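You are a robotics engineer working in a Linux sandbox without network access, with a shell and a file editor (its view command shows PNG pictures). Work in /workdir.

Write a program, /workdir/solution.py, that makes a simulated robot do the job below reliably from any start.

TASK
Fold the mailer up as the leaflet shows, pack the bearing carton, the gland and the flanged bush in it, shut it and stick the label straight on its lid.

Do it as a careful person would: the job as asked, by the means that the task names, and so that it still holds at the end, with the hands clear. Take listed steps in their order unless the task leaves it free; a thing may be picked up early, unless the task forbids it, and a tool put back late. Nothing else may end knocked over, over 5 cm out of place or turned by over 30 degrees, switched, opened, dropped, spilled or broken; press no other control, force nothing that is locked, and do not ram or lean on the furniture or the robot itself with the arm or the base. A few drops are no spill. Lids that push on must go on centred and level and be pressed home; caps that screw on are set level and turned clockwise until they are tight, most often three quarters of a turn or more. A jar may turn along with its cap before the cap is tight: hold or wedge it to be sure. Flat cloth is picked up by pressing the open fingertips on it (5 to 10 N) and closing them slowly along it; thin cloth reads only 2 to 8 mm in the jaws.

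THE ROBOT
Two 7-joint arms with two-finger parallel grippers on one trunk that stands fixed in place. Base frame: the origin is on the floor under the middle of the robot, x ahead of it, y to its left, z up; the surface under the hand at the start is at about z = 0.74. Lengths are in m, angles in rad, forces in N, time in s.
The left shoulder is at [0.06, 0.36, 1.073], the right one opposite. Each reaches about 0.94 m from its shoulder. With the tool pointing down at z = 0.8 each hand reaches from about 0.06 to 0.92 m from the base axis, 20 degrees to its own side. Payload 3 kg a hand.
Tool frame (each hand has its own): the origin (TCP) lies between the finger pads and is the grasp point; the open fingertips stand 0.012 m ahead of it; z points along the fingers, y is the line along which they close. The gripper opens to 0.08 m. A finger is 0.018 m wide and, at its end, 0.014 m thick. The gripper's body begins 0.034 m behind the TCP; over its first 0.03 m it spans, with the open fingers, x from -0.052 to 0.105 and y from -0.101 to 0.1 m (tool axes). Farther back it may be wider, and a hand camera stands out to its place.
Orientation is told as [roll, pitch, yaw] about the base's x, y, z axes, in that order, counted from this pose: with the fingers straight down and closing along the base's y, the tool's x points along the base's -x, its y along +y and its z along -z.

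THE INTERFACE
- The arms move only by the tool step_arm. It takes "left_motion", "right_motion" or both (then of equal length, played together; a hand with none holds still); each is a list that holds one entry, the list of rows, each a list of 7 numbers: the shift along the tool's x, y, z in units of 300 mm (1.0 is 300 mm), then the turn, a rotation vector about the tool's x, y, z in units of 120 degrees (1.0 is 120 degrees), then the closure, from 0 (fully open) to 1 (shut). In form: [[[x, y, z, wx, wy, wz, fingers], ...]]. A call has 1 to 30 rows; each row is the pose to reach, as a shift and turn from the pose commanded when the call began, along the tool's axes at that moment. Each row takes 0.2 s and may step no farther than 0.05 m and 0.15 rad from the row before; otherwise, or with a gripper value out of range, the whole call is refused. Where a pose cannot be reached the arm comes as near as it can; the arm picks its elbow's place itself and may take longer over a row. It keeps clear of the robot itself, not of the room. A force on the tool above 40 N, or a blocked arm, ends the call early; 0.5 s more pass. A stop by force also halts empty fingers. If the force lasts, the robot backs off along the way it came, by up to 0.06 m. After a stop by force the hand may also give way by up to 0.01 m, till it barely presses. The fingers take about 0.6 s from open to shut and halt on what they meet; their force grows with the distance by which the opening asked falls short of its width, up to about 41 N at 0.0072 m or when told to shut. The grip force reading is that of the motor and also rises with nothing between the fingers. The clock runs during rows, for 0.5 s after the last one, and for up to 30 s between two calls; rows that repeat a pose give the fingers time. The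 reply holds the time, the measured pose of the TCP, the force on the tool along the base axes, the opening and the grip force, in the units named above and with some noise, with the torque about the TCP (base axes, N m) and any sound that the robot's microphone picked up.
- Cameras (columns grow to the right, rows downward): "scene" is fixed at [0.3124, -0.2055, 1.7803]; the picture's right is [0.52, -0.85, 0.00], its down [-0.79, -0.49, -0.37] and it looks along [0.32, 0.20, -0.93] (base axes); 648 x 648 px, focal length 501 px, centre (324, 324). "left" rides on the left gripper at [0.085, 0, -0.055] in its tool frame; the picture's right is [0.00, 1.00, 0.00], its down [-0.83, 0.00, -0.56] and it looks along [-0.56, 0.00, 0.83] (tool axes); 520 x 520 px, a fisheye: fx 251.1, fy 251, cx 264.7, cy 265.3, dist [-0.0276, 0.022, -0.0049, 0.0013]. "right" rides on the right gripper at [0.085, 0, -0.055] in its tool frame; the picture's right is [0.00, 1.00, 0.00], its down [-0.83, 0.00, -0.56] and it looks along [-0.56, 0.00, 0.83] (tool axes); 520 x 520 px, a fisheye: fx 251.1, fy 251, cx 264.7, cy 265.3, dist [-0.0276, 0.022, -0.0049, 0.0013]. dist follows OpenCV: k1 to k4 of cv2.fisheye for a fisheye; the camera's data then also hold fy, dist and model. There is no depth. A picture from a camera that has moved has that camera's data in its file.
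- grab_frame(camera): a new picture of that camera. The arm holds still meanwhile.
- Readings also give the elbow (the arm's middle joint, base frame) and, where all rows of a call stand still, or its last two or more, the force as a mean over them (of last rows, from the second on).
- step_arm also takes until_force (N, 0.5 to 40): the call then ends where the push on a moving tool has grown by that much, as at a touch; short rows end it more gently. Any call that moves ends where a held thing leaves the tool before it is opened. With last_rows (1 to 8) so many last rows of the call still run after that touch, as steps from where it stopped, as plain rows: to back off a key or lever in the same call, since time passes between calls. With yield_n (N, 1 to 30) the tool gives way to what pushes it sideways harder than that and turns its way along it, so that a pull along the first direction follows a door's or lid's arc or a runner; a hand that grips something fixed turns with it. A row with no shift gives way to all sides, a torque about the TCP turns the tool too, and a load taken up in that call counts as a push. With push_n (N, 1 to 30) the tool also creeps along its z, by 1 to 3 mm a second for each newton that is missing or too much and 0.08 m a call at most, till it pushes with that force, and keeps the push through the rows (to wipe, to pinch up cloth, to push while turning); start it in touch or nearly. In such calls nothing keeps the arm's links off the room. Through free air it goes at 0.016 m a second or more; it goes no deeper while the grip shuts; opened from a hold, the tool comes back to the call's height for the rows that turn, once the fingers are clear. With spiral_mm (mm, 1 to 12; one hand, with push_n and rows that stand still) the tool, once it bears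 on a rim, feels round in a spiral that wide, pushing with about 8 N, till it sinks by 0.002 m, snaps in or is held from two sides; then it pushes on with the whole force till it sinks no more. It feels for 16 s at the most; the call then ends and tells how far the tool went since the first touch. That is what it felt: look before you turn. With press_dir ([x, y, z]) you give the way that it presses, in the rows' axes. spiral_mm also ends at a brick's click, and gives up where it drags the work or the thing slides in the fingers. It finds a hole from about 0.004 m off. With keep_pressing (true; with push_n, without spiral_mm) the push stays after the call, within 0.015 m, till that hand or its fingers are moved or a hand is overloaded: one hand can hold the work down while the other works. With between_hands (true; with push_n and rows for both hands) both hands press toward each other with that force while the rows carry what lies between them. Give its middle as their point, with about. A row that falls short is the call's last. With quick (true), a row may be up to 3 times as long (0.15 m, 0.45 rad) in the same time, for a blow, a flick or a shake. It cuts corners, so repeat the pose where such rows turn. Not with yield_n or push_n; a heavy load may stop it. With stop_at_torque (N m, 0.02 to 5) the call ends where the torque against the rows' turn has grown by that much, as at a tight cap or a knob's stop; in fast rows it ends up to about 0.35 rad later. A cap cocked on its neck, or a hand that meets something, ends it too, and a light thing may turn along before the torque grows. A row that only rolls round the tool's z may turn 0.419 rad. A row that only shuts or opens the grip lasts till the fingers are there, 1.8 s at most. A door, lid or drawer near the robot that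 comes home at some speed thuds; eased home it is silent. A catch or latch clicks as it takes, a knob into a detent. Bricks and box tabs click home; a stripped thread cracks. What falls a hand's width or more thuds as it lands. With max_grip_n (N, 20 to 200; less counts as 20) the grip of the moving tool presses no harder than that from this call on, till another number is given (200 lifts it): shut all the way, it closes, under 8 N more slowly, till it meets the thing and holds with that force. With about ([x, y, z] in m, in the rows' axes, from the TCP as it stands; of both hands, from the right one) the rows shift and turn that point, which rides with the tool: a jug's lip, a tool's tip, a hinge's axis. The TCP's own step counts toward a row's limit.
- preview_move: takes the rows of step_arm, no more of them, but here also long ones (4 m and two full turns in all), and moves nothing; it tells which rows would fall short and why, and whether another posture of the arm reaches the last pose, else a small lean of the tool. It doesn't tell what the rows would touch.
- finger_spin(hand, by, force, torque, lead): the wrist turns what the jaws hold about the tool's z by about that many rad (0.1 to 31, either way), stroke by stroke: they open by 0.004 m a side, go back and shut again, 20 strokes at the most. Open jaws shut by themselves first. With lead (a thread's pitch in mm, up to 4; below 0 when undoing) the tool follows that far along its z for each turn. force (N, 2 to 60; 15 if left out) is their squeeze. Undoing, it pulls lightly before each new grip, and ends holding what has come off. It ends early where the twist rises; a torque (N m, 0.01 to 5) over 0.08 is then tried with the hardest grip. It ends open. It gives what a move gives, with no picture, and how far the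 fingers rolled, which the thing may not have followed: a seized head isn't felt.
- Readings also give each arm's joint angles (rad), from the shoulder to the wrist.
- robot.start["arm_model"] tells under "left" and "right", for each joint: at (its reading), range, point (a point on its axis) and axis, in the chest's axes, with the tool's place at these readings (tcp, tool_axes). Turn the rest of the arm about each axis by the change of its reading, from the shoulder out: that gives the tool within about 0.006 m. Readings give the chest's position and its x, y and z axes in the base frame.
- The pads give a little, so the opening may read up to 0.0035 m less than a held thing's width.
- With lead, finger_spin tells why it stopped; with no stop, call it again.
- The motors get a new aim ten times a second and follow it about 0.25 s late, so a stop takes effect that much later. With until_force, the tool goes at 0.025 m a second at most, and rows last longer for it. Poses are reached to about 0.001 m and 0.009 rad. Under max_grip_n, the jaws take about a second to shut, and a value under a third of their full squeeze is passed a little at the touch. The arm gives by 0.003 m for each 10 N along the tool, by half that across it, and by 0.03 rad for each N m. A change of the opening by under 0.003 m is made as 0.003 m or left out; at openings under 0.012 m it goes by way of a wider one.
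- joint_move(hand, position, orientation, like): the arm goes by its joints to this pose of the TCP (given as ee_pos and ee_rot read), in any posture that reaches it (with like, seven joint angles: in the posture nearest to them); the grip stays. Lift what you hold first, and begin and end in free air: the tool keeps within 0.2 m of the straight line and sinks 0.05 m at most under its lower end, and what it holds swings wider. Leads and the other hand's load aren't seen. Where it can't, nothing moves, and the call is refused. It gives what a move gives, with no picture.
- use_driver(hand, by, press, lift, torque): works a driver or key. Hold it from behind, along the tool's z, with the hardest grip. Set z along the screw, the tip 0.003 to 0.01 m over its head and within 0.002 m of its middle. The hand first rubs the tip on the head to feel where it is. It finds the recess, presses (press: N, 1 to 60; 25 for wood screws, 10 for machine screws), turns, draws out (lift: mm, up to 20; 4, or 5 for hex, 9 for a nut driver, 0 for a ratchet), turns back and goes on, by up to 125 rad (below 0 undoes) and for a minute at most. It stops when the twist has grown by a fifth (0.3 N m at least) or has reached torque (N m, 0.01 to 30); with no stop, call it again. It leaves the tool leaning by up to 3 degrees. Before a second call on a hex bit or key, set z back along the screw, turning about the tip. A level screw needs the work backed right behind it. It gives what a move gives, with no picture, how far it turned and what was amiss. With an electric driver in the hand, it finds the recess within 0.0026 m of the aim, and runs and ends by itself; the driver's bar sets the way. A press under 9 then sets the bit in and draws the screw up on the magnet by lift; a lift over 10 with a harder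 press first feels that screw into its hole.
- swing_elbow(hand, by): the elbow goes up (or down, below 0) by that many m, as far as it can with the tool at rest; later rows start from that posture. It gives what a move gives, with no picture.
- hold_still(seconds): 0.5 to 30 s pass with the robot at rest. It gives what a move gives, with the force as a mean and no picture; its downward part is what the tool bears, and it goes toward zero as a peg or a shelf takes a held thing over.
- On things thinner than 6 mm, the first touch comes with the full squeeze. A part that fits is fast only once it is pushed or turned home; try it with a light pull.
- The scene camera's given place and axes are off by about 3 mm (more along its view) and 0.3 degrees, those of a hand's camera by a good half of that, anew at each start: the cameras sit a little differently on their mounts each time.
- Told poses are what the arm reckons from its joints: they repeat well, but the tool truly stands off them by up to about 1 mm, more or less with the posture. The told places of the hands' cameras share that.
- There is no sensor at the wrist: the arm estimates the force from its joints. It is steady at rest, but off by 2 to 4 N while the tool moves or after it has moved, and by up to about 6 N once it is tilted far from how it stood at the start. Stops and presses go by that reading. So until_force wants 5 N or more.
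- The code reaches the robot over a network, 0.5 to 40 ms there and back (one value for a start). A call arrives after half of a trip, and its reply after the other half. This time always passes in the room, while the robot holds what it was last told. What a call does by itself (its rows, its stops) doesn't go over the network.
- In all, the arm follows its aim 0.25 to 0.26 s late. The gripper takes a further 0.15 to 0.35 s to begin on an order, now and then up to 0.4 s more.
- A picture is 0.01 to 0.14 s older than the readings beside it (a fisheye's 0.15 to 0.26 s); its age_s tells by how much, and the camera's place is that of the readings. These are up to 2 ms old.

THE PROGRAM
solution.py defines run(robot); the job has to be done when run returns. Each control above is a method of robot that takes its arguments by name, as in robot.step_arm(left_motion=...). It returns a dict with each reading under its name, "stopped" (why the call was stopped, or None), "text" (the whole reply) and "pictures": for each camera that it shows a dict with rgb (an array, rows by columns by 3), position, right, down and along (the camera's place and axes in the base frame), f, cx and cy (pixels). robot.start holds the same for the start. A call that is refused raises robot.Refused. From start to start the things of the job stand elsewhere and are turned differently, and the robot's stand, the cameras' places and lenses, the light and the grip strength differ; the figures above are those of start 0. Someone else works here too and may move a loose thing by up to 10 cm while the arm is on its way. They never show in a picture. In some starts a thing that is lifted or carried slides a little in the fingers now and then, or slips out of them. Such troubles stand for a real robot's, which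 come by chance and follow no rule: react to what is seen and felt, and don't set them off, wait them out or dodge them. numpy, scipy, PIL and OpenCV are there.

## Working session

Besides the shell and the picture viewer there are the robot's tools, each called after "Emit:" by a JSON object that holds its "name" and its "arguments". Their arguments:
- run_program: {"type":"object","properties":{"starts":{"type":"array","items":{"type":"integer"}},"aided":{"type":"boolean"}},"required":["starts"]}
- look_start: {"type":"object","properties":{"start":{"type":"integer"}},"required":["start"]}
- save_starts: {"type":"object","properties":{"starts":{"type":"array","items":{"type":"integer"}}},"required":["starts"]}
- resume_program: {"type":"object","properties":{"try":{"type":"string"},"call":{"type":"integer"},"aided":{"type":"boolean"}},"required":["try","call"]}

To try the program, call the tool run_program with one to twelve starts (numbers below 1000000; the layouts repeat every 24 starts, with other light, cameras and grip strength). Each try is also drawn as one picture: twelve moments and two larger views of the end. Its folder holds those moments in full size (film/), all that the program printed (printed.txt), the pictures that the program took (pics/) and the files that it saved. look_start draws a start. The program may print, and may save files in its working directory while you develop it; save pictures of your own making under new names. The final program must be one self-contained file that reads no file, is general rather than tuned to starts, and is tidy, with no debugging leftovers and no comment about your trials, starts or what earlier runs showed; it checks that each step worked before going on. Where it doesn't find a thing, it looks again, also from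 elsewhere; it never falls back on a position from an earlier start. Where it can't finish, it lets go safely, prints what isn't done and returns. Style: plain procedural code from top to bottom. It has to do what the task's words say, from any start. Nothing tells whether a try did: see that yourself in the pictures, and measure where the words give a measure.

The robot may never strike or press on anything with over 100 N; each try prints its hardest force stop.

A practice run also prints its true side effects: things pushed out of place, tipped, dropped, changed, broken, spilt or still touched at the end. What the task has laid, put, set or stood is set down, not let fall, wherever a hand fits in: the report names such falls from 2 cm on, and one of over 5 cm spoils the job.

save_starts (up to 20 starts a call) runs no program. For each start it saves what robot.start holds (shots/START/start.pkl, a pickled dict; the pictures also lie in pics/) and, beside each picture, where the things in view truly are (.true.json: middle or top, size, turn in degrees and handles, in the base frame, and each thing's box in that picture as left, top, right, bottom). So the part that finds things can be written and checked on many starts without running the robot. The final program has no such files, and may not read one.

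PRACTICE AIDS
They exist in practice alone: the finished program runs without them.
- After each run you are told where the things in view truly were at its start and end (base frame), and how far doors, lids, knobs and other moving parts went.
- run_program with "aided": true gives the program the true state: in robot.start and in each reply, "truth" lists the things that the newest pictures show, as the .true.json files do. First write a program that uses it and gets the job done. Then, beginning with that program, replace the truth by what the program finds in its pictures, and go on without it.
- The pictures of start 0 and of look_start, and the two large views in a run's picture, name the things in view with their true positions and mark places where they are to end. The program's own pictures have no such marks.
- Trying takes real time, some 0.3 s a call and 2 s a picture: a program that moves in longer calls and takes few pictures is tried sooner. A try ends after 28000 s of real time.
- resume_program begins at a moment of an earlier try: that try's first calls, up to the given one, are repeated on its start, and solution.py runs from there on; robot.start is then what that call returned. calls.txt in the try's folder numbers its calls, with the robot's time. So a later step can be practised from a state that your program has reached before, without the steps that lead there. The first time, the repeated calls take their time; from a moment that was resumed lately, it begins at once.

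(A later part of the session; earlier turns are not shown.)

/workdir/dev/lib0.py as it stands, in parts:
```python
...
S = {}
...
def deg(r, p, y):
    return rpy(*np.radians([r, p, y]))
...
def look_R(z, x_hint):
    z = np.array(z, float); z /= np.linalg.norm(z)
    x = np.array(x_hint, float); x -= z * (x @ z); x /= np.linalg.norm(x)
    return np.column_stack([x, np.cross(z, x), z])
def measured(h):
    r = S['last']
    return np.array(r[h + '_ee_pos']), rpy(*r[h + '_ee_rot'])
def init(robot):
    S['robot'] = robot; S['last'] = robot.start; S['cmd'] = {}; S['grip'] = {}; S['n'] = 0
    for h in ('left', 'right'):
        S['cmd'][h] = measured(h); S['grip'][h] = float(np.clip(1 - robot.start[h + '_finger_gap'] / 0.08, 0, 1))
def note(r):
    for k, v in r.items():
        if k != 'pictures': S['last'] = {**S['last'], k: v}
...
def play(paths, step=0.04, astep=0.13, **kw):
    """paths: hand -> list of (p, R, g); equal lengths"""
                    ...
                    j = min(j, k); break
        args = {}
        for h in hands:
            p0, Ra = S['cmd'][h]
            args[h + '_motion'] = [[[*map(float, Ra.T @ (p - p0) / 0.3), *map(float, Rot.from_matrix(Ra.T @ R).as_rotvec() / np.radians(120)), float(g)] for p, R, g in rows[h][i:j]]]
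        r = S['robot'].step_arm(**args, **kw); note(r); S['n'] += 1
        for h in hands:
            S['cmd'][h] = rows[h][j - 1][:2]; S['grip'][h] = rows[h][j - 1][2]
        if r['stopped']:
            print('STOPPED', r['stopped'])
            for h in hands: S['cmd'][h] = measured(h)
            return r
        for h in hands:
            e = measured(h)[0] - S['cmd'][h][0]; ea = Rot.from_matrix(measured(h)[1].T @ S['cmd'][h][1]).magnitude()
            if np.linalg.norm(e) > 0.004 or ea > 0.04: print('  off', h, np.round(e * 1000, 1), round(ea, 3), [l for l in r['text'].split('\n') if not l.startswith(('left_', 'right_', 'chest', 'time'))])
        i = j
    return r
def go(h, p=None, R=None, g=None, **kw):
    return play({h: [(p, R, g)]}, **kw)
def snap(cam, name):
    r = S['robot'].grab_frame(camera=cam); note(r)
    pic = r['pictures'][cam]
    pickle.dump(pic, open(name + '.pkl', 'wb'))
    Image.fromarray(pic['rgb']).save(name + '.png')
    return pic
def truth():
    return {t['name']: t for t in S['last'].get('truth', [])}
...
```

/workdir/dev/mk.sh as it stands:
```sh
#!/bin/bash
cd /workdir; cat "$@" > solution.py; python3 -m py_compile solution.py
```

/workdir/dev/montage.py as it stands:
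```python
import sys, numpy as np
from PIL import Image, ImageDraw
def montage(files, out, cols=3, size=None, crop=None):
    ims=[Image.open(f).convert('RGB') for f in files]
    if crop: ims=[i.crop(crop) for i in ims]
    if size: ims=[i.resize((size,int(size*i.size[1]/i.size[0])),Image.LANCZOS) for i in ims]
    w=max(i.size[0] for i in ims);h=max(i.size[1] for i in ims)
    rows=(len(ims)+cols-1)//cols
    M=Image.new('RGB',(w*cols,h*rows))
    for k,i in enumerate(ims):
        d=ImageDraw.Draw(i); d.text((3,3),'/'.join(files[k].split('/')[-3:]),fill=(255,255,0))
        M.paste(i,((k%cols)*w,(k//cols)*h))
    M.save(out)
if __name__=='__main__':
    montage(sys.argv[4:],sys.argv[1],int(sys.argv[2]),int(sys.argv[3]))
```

View /workdir/dev/m.png

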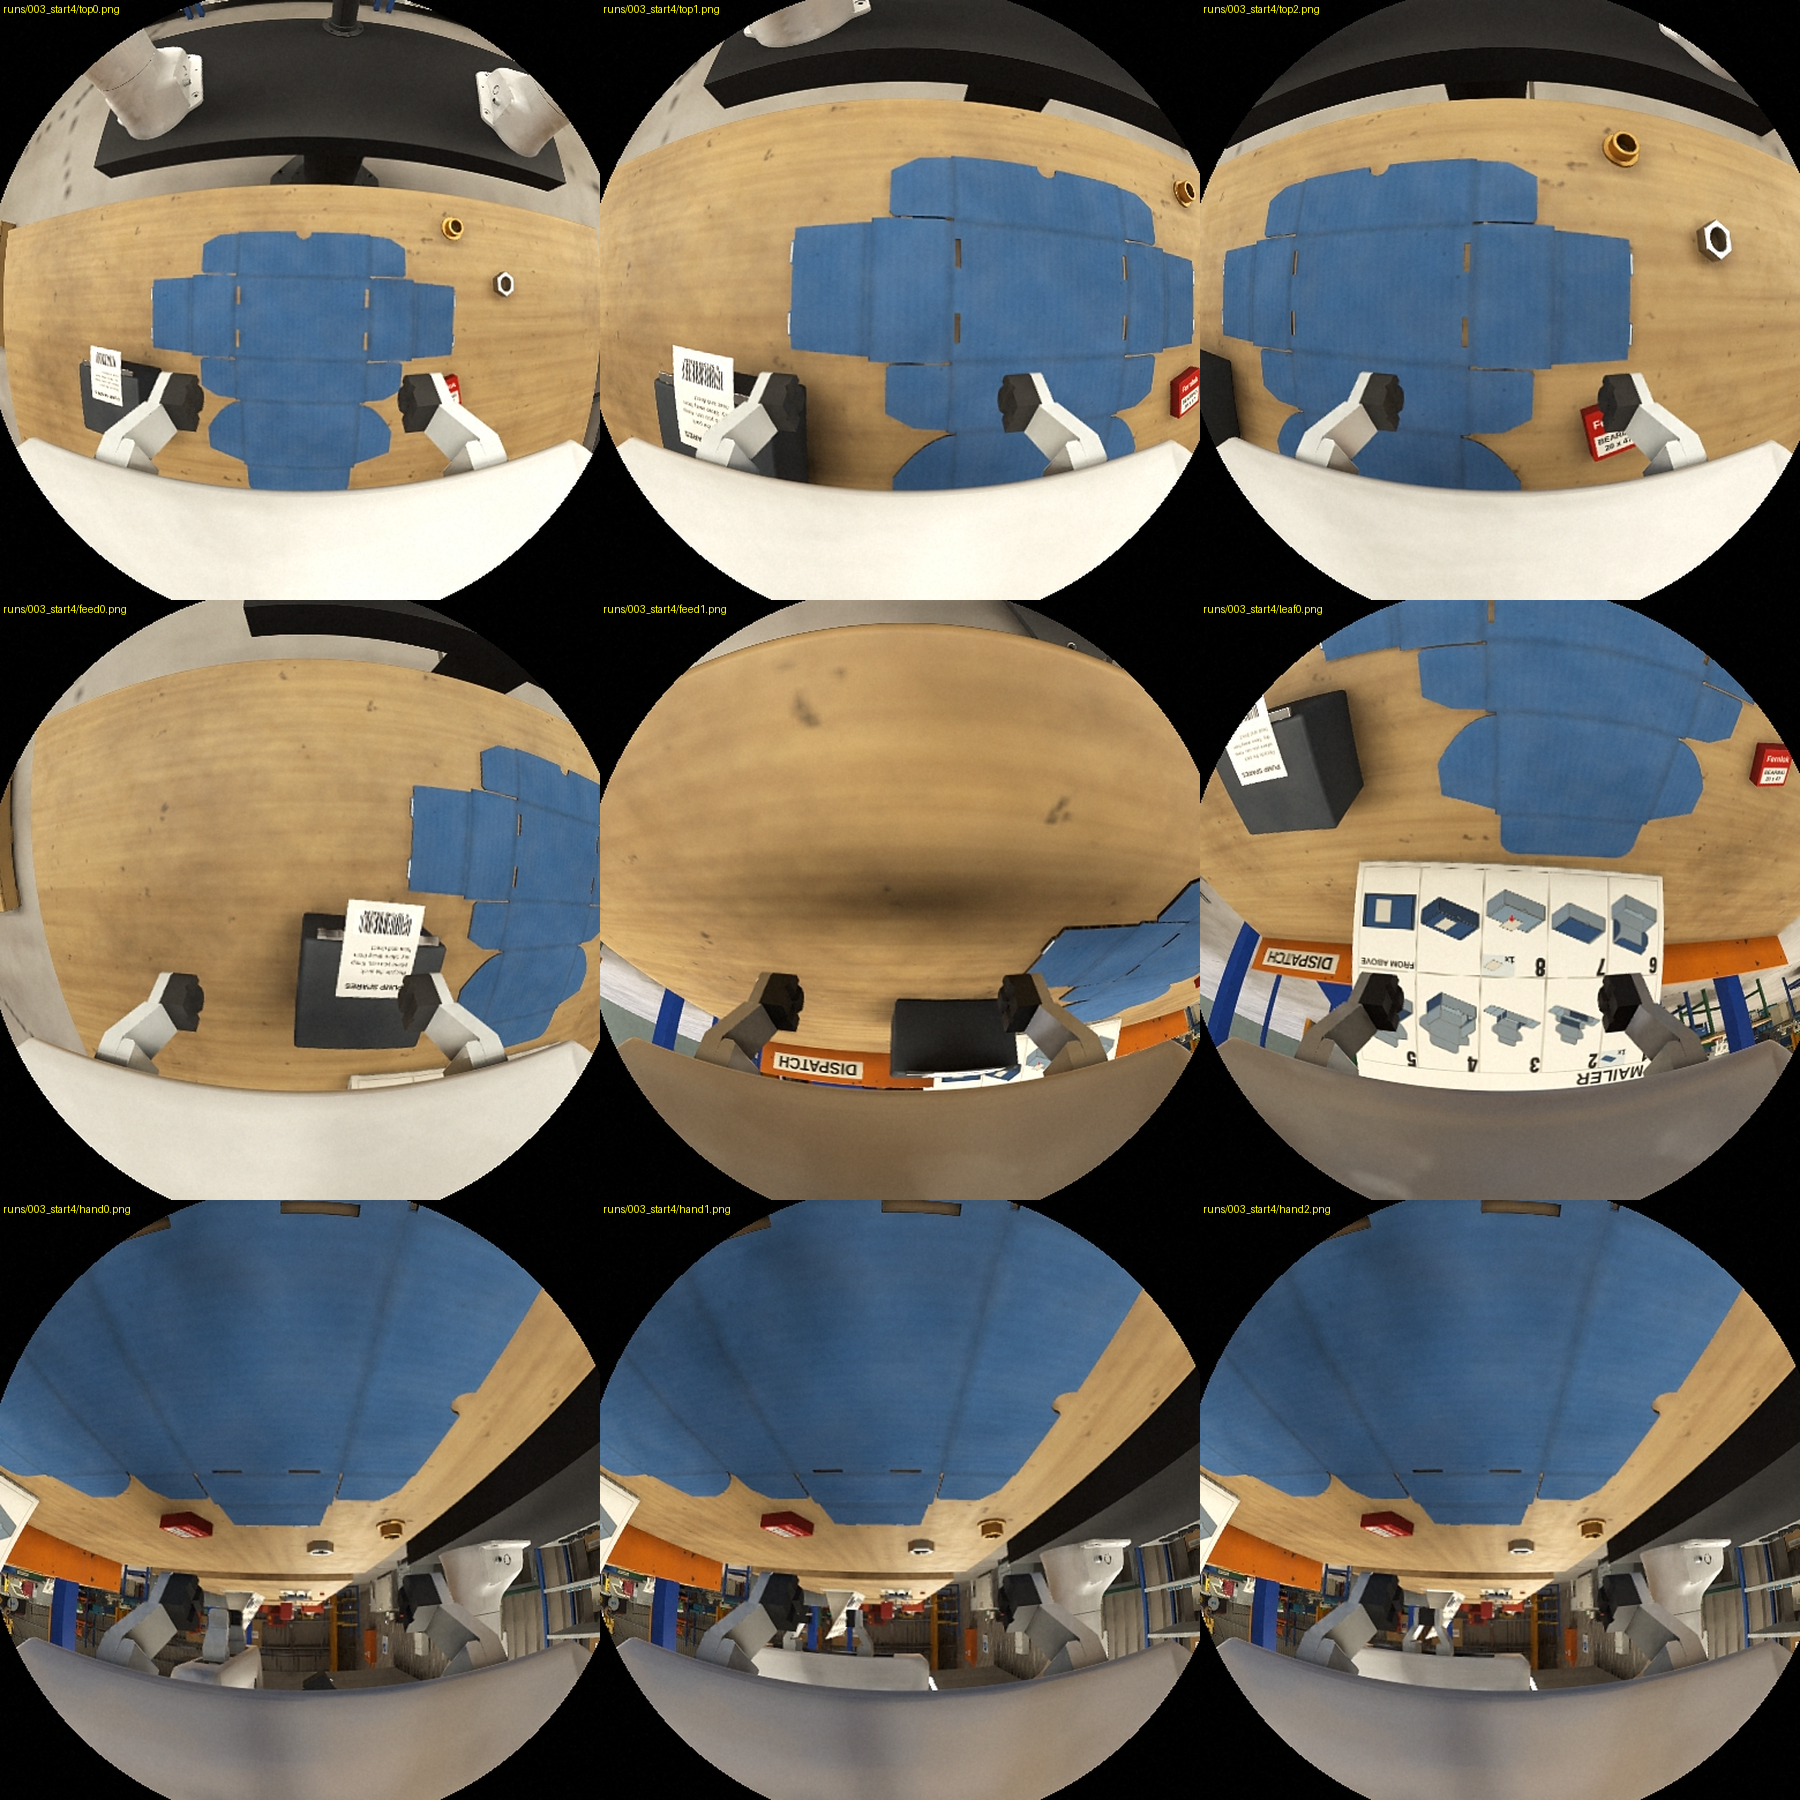

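```bash
cd /workdir; cat > dev/cam.py <<'E'
import numpy as np, cv2, pickle
def project(pic, P):
    P=np.asarray(P,float); d=P-np.asarray(pic['position'])
    x=d@np.asarray(pic['right']); y=d@np.asarray(pic['down']); z=d@np.asarray(pic['along'])
    if pic.get('model')=='fisheye':
        r=np.hypot(x,y); th=np.arctan2(r,z); k=pic['dist']; t2=th*th
        td=th*(1+t2*(k[0]+t2*(k[1]+t2*(k[2]+t2*k[3])))); s=td/np.maximum(r,1e-9)
        return np.stack([pic['f']*x*s+pic['cx'],pic['fy']*y*s+pic['cy']],-1)
    z=np.maximum(z,1e-6)
    return np.stack([pic['f']*x/z+pic['cx'],pic['f']*y/z+pic['cy']],-1)
def ortho(pic,o,ex,ey,xr,yr,res,off=0.0):
    xs=np.arange(xr[0],xr[1],res); ys=np.arange(yr[1],yr[0],-res)
    X,Y=np.meshgrid(xs,ys); P=np.asarray(o)+X[...,None]*np.asarray(ex)+Y[...,None]*np.asarray(ey)
    uv=project(pic,P).astype(np.float32)+off
    return cv2.remap(pic['rgb'],uv[...,0],uv[...,1],cv2.INTER_CUBIC)
def grid(im,xr,yr,res,step=0.01):
    im=im.copy(); ov=im.copy()
    for x in np.arange(np.ceil(xr[0]/step),xr[1]/step):
        c=int(round((x*step-xr[0])/res)); cv2.line(ov,(c,0),(c,im.shape[0]),(255,255,0) if x%5==0 else (255,255,255),1)
        if x%5==0: cv2.putText(im,'%d'%round(x*step*1000),(c+2,12),0,0.45,(0,0,0),1)
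    for y in np.arange(np.ceil(yr[0]/step),yr[1]/step):
        c=int(round((yr[1]-y*step)/res)); cv2.line(ov,(0,c),(im.shape[1],c),(255,255,0) if y%5==0 else (255,255,255),1)
        if y%5==0: cv2.putText(im,'%d'%round(y*step*1000),(2,c-2),0,0.45,(0,0,0),1)
    return cv2.addWeighted(im,0.75,ov,0.25,0)
E
cd dev; python3 - <<'E'
from cam import *
from PIL import Image
y=np.radians(-91.3); ex=[np.cos(y),np.sin(y),0]; ey=[-np.sin(y),np.cos(y),0]; o=[0.451,-0.084,0.743]
L=lambda n: pickle.load(open('../runs/003_start4/%s.pkl'%n,'rb'))
xr=(-0.02,0.25); 
a=grid(ortho(L('top1'),o,ex,ey,xr,(-0.14,0.10),0.0003),xr,(-0.14,0.10),0.0003)
b=grid(ortho(L('top4'),o,ex,ey,xr,(0.07,0.31),0.0003),xr,(0.07,0.31),0.0003)
Image.fromarray(np.hstack([a,b[:a.shape[0]]])).save('a.png')
E
```

```text
Traceback (most recent call last):
  File "<stdin>", line 8, in <module>
ValueError: all the input array dimensions except for the concatenation axis must match exactly, but along dimension 0, the array at index 0 has size 801 and the array at index 1 has size 800
```

View /workdir/dev/a.png

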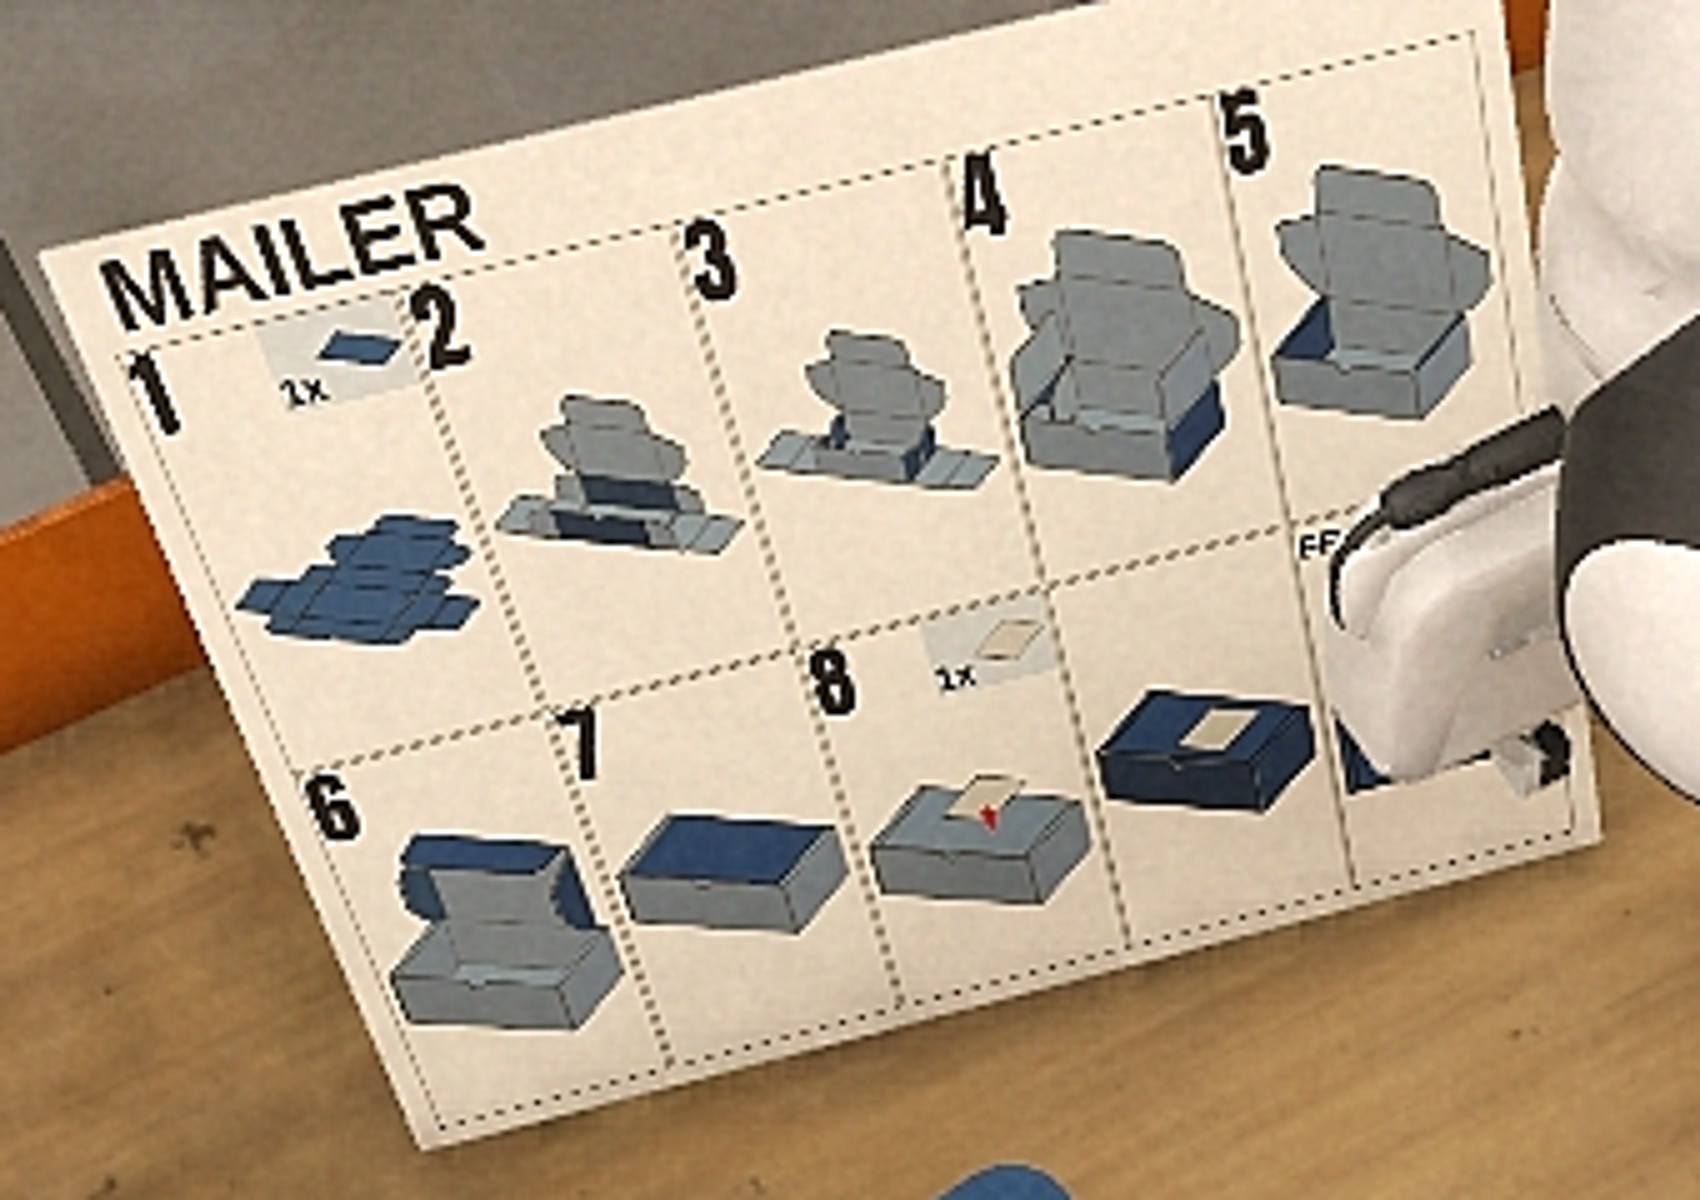

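```bash
cd /workdir/dev; python3 - <<'E'
from cam import *
from PIL import Image
y=np.radians(-91.3); ex=[np.cos(y),np.sin(y),0]; ey=[-np.sin(y),np.cos(y),0]; o=[0.451,-0.084,0.743]
L=lambda n: pickle.load(open('../runs/003_start4/%s.pkl'%n,'rb'))
xr=(-0.02,0.25); 
a=grid(ortho(L('top1'),o,ex,ey,xr,(-0.14,0.10),0.0003),xr,(-0.14,0.10),0.0003)
b=grid(ortho(L('top5'),o,ex,ey,xr,(0.07,0.31),0.0003),xr,(0.07,0.31),0.0003)
Image.fromarray(np.hstack([a[:800],b[:800]])).save('a.png')
E
```

```text
(no output)
```

View /workdir/dev/a.png

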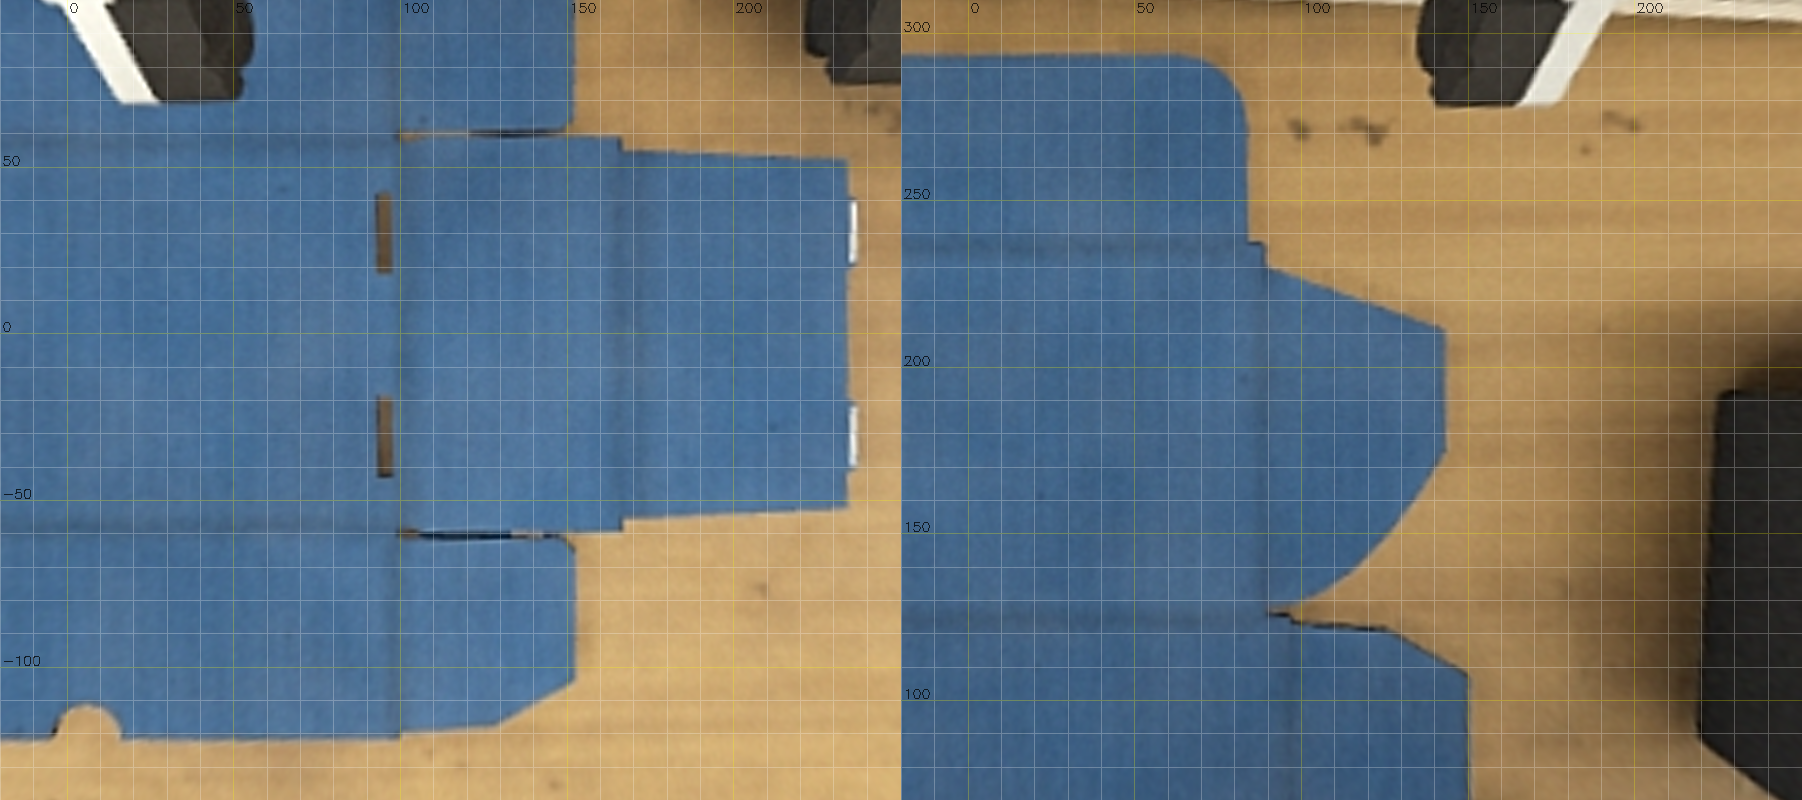

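```bash
cd /workdir; python3 - <<'E'
s=open('dev/lib0.py').read()
s=s.replace("""        if r['stopped']:
            print('STOPPED', r['stopped'])
""","""        if 'out of reach' in r['text'] and not r['stopped']:
            print('SHORT', [l for l in r['text'].split('\\n') if 'out of reach' in l])
            for h in hands:
                if h + ' hand out of reach' in r['text']: S['cmd'][h] = measured(h)
        if r['stopped']:
            if 'until_force' not in kw: print('STOPPED', r['stopped'])
""")
s=s.replace("""def snap(cam, name):
""","""def snap(cam, name, wait=True):
    if wait and cam != 'scene': note(S['robot'].hold_still(seconds=0.5))
""")
s=s.replace("[l for l in r['text'].split('\\n') if not l.startswith(('left_', 'right_', 'chest', 'time'))]","extra(r)")
s+='''
def extra(r):
    return [l for l in r['text'].split('\\n') if not l.startswith(('left_', 'right_', 'chest', 'time', 'left joints allow', 'right joints allow'))]
def angles():
    return ' '.join('%s=%.0f' % (''.join(w[0] for w in n.split()[1:]) if n != 'mailer lid' else 'lid', t['now']) for n, t in sorted(truth().items()) if 'now' in t)
def mframe():
    t = truth()['mailer']; y = np.radians(t['yaw'])
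    return np.array([*t['centre'][:2], 0.74]), Rot.from_euler('z', y).as_matrix()
'''
open('dev/lib0.py','w').write(s)
E
cat > dev/e1.py <<'E'
def run(robot):
    init(robot)
    play({'left':[([0.35,0.45,1.05],deg(0,0,0),0)],'right':[([0.47,-0.08,1.05],deg(0,34,0),0)]})
    snap('right','top0')
    for i,(x,y) in enumerate([(0.40,-0.22),(0.40,0.04),(0.60,-0.18)]):
        go('right',[x+0.10,y,0.88],deg(0,34,0)); snap('right','top%d'%(i+1))
    go('right',[0.52,-0.10,1.12],deg(0,34,0))
    go('left',[0.40,0.1,1.0],look_R([0,-1,0],[0,0,1]),0.5)
    go('left',[0.40,-0.10,1.0],None,0.5)
    snap('right','hand0')
    go('left',None,None,1.0); snap('right','hand1')
    go('left',[0.40,0.1,1.0])
    go('left',[0.38,0.1,0.96],look_R([0,-1,0],[-1,0,0]),1)
    go('left',[0.38,-0.04,0.96]); snap('right','hand2')
    snap('scene','scene')
    print(S['last']['text'])
E
dev/mk.sh dev/lib0.py dev/e1.py
```

```text
(no output)
```

Emit:
{"name": "run_program", "arguments": {"starts": [4], "aided": true}}

```text
start 4: the program ran to its end; ended at 35 s after 27 calls; force stops 0; side effects: none; picture: runs/004_start4/film.png
truly, at the start (base frame, m): mailer middle [0.451, -0.084, 0.741], turned -91.0 degrees; bearing carton middle [0.571, 0.138, 0.748], turned 106.0 degrees; mailer inside top [0.455, -0.084, 0.743], turned -91.0 degrees; gland middle [0.397, 0.25, 0.748], turned 152.0 degrees; flanged bush middle [0.311, 0.153, 0.749], turned 173.0 degrees; label middle [0.534, -0.365, 0.815], turned -95.0 degrees; mailer right inner wall middle [0.447, -0.286, 0.741], turned to 0.0 degrees (shut 90.0, open 0.0); mailer right wall top middle [0.447, -0.25, 0.741], turned to 0.0 degrees (shut 90.0, open 0.0); label feeder middle [0.576, -0.369, 0.777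], turned -95.0 degrees; mailer right outer wall middle [0.448, -0.215, 0.741], turned to -0.0 degrees (shut 90.0, open 0.0); mailer right back ear middle [0.539, -0.207, 0.741], turned to 0.0 degrees (shut 90.0, open 0.0); mailer left lid wing middle [0.636, 0.023, 0.741], turned to 0.0 degrees (shut 90.0, open 0.0); mailer left back ear middle [0.544, 0.036, 0.741], turned to 0.0 degrees (shut 90.0, open 0.0); mailer left inner wall middle [0.456, 0.118, 0.741], turned to 0.0 degrees (shut 90.0, open 0.0); mailer right front ear middle [0.358, -0.203, 0.741], turned to -0.0 degrees (shut 90.0, open 0.0); mailer left wall top middle [0.455, 0.083, 0.741], turned to 0.0 degrees (shut 90.0, open 0.0)
truly, at the end (base frame, m): mailer middle [0.451, -0.084, 0.741], turned -91.0 degrees; bearing carton middle [0.571, 0.138, 0.748], turned 106.0 degrees; mailer inside top [0.455, -0.084, 0.743], turned -91.0 degrees; gland middle [0.397, 0.25, 0.748], turned 152.0 degrees; flanged bush middle [0.311, 0.153, 0.749], turned 173.0 degrees; label middle [0.534, -0.365, 0.815], turned -95.0 degrees; mailer front wall middle [0.36, -0.082, 0.741], turned to 0.0 degrees (shut 90.0, open 0.0); mailer left front ear middle [0.364, 0.04, 0.741], turned to -0.0 degrees (shut 90.0, open 0.0); mailer left outer wall middle [0.454, 0.047, 0.741], turned to -0.0 degrees (shut 90.0, open 0.0); mailer left wall top middle [0.455, 0.083, 0.741], turned to 0.0 degrees (shut 90.0, open 0.0); mailer right front ear middle [0.358, -0.203, 0.741], turned to -0.0 degrees (shut 90.0, open 0.0); mailer back wall middle [0.543, -0.086, 0.741], turned to -0.0 degrees (shut 90.0, open 0.0); mailer left inner wall middle [0.456, 0.118, 0.741], turned to 0.0 degrees (shut 90.0, open 0.0); mailer left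 back ear middle [0.544, 0.036, 0.741], turned to 0.0 degrees (shut 90.0, open 0.0); mailer right outer wall middle [0.448, -0.215, 0.741], turned to -0.0 degrees (shut 90.0, open 0.0); mailer right wall top middle [0.447, -0.25, 0.741], turned to 0.0 degrees (shut 90.0, open 0.0)
truly, parts that move: mailer right inner wall turns from 90 (shut) to 0 (open) degrees: 0 at the start, 0 to 0 on the way, 0 at the end; mailer right wall top turns from 90 (shut) to 0 (open) degrees: 0 at the start, 0 to 0 on the way, 0 at the end; mailer right outer wall turns from 90 (shut) to 0 (open) degrees: -0 at the start, -0 to -0 on the way, -0 at the end; mailer right back ear turns from 90 (shut) to 0 (open) degrees: 0 at the start, 0 to 0 on the way, 0 at the end; mailer left lid wing turns from 90 (shut) to 0 (open) degrees: 0 at the start, 0 to 0 on the way, 0 at the end; mailer left back ear turns from 90 (shut) to 0 (open) degrees: 0 at the start, 0 to 0 on the way, 0 at the end; mailer left inner wall turns from 90 (shut) to 0 (open) degrees: 0 at the start, 0 to 0 on the way, 0 at the end; mailer right front ear turns from 90 (shut) to 0 (open) degrees: -0 at the start, -0 to -0 on the way, -0 at the end
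taken
```

```bash
cd /workdir/dev; cat ../runs/004_start4/printed.txt | head -30; python3 - <<'E'
from cam import *
from PIL import Image
y=np.radians(-91.3); ex=[np.cos(y),np.sin(y),0]; ey=[-np.sin(y),np.cos(y),0]; o=[0.451,-0.084,0.743]
L=lambda n: pickle.load(open('../runs/004_start4/%s.pkl'%n,'rb'))
xr=(-0.02,0.25); 
a=grid(ortho(L('top1'),o,ex,ey,xr,(-0.14,0.10),0.0003),xr,(-0.14,0.10),0.0003)
b=grid(ortho(L('top3'),o,ex,ey,xr,(0.07,0.31),0.0003),xr,(0.07,0.31),0.0003)
top=np.hstack([a[:800],b[:800]])
xr=(-0.12,0.12);yr=(-0.12,0.03)
c=grid(ortho(L('hand1'),[0.40,-0.10,1.009],[-1,0,0],[0,-1,0],xr,yr,0.0003),xr,yr,0.0003)
xr=(-0.12,0.18)
d=grid(ortho(L('hand2'),[0.38,-0.04,0.97],[-1,0,0],[0,-1,0],xr,yr,0.0003),xr,yr,0.0003)
bot=np.hstack([c[:500],d[:500]])
Image.fromarray(np.vstack([top[:,:1800],bot[:,:1800]])).save('a.png')
E
```

```text
taken
```

View /workdir/dev/a.png

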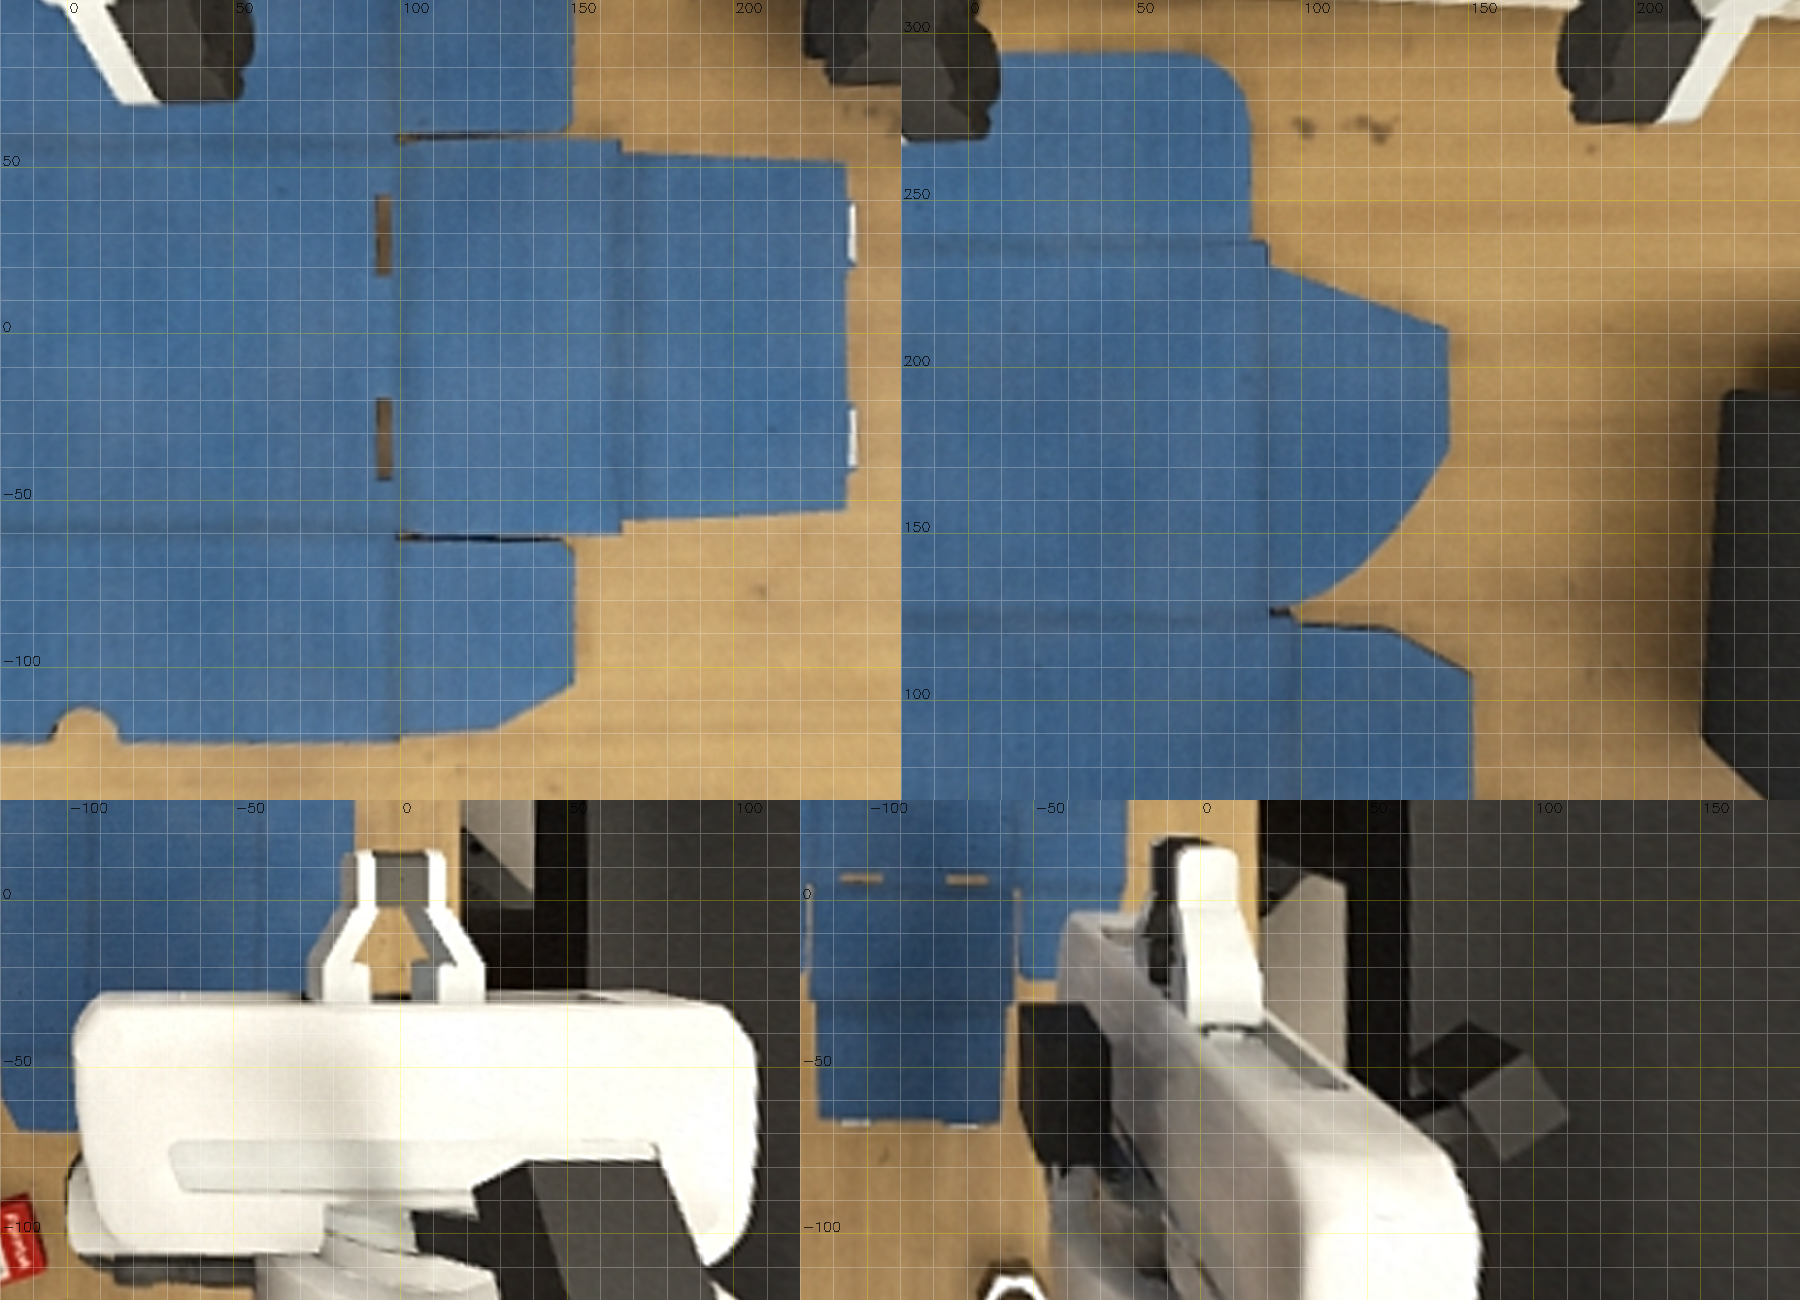

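```bash
cd /workdir; R=runs/004_start4; python3 dev/montage.py dev/m.png 3 600 $R/hand0.png $R/hand2.png $R/scene.png;  python3 - <<'E'
from PIL import Image
a=Image.open('dev/m.png'); 
b=Image.open('shots/7/pics/000_scene.png').crop((300,0,540,160)).resize((900,600),Image.BICUBIC)
c=Image.open('shots/15/pics/000_scene.png').crop((130,60,370,220)).resize((900,600),Image.BICUBIC)
M=Image.new('RGB',(1800,1200)); M.paste(a,(0,0)); M.paste(b,(0,600)); M.paste(c,(900,600)); M.save('dev/m.png')
E
```

```text
(no output)
```

View /workdir/dev/m.png

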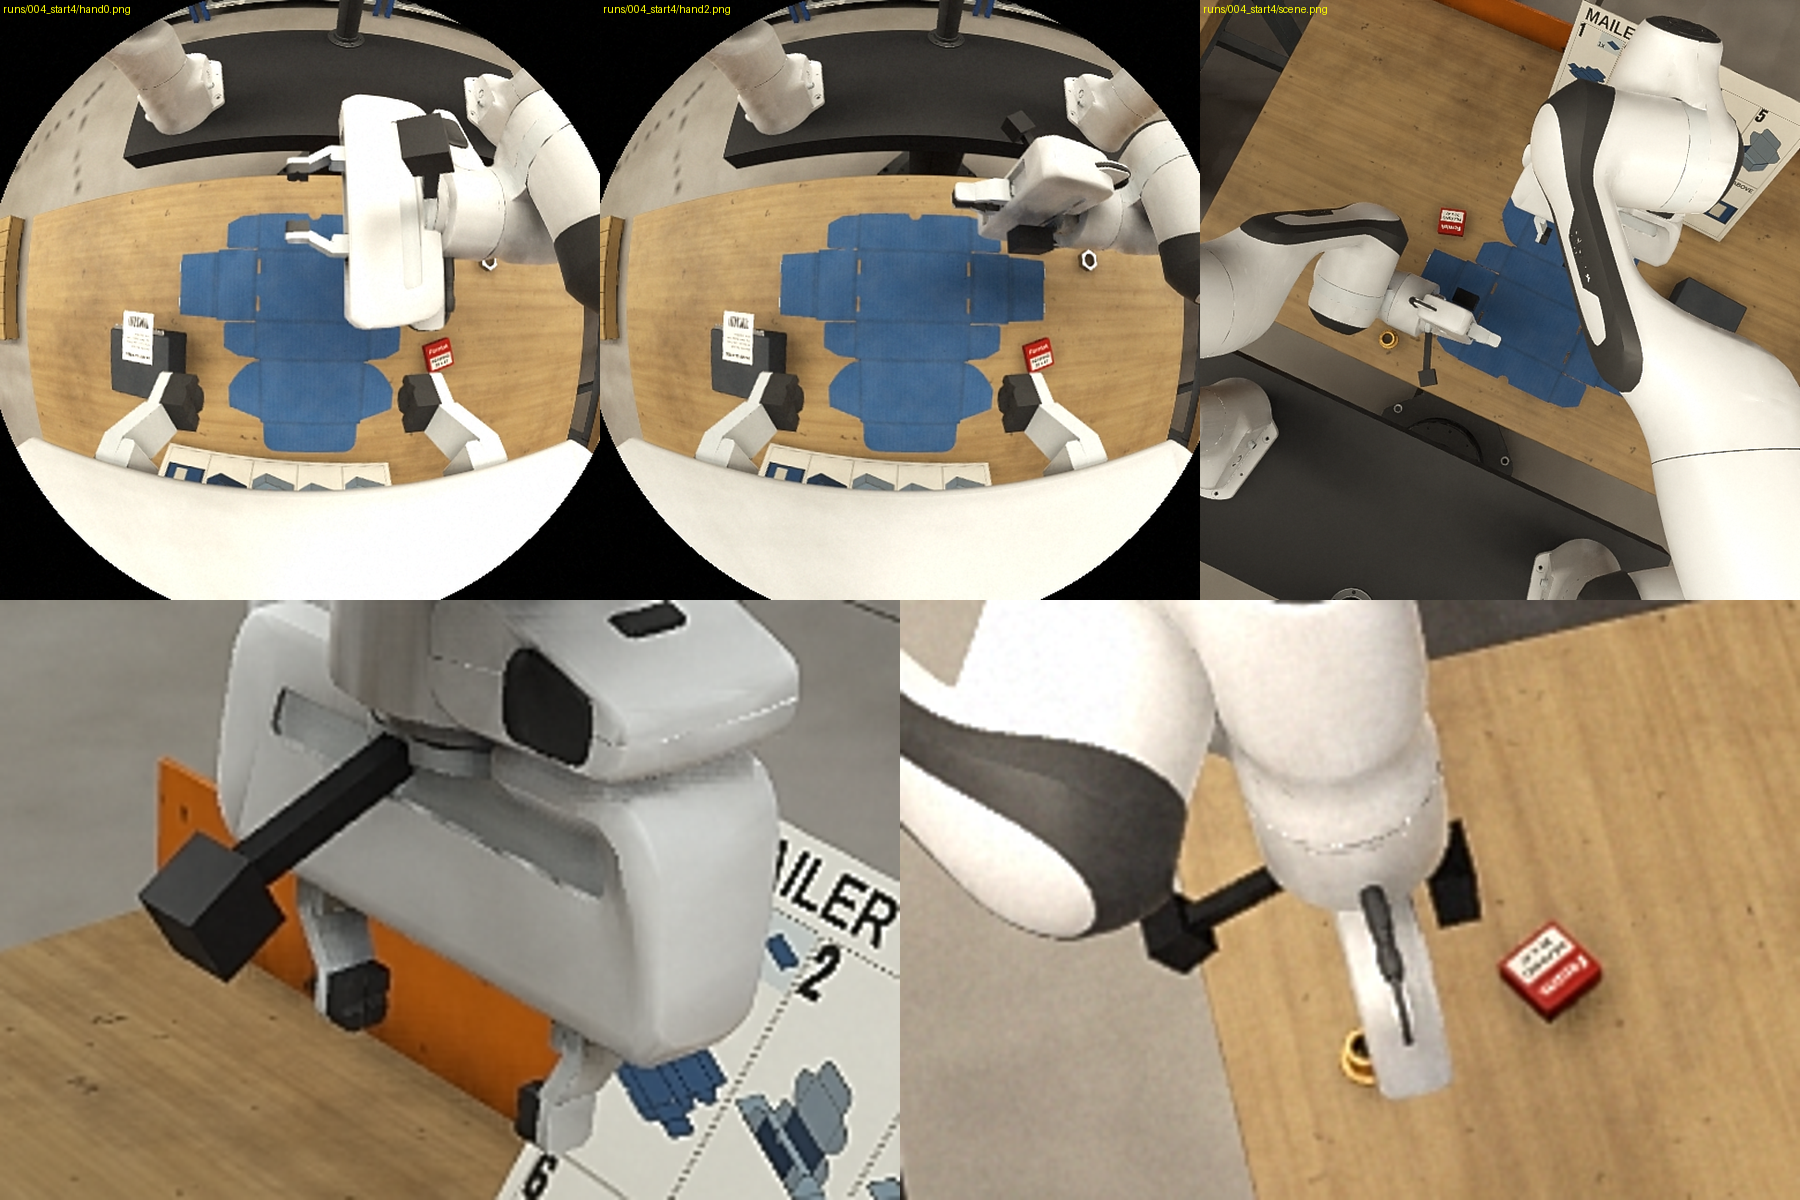

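```bash
cd /workdir; cat >> dev/lib0.py <<'E'
def setM(x=None, y=None, yaw=None):
    if x is None: S['M'] = mframe()
    else: S['M'] = (np.array([x, y, 0.74]), Rot.from_euler('z', np.radians(yaw)).as_matrix())
def P(x, y, z):
    return S['M'][0] + S['M'][1] @ np.array([x, y, z]) / 1000
def D(x, y, z):
    return S['M'][1] @ np.array([x, y, z], float)
def T(z, x):
    return look_R(D(*z), D(*x))
def inM(p):
    return S['M'][1].T @ (np.array(p) - S['M'][0]) * 1000
def sd(a): return np.sin(np.radians(a))
def cd(a): return np.cos(np.radians(a))
def st(tag=''):
    r = S['last']; t = truth().get('mailer')
    out = [tag]
    for h in ('left', 'right'):
        out.append('%s %s F%s g%.1f' % (h[0].upper(), np.round(inM(r[h + '_ee_pos']), 1).tolist(), np.round(S['M'][1].T @ r[h + '_wrist_force'], 1).tolist(), r[h + '_finger_gap'] * 1000))
    if t: out.append('M%s y%.0f t%.0f' % (np.round(inM(t['centre'])).tolist(), t['yaw'], t['tilt']))
    out.append(' '.join(a for a in angles().split() if not a.endswith(('=0', '=-0'))))
    snd = [l for l in extra(r) if l != 'taken']
    print(' | '.join(out), snd if snd else '')
E
cat > dev/e2.py <<'E'
def run(robot):
    init(robot); setM(0.451,-0.084,-91.3)
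    RL=T([0.2,0,-1],[-1,0,0]); RR=T([0,0,-1],[0,-1,0])
    play({'left':[(P(-145,0,120),RL,1)],'right':[(P(55,-138,120),RR,1)]})
    play({'left':[(P(-145,0,25),RL,1)],'right':[(P(55,-138,22),RR,1)]}); st('near')
    go('left',P(-145,0,5),until_force=8,step=0.002); st('Ltouch'); print(extra(S['last']))
    go('right',P(55,-138,5),until_force=5,step=0.001); st('Rtouch')
    snap('right','a0'); snap('scene','s0'); st('still')
    z0=inM(measured('right')[0])[2]
    go('right',P(55,-138,13.0)); st('up')
    for y in (-135,-134,-133,-132,-131):
        go('right',P(55,y,13.0)); st('y%d'%y)
    L=63
    for th in (3,6,10,15,20,30,45):
        go('right',P(55,-59-9-L*cd(th),13+L*sd(th)*0.9),step=0.003); st('th%d'%th)
    snap('right','a1')
    for y in (-95,-80,-68):
        go('right',P(55,y,53),step=0.005); st('y%d'%y)
    go('right',P(55,-130,53),step=0.005); st('back')
    note(robot.hold_still(seconds=3)); st('wait')
    go('right',P(55,-50,48),step=0.005); st('over1')
    snap('right','a2')
    go('right',P(55,-130,48),step=0.005); st('back')
    note(robot.hold_still(seconds=3)); st('wait')
    snap('scene','s1')
E
dev/mk.sh dev/lib0.py dev/e2.py
```

```text
(no output)
```

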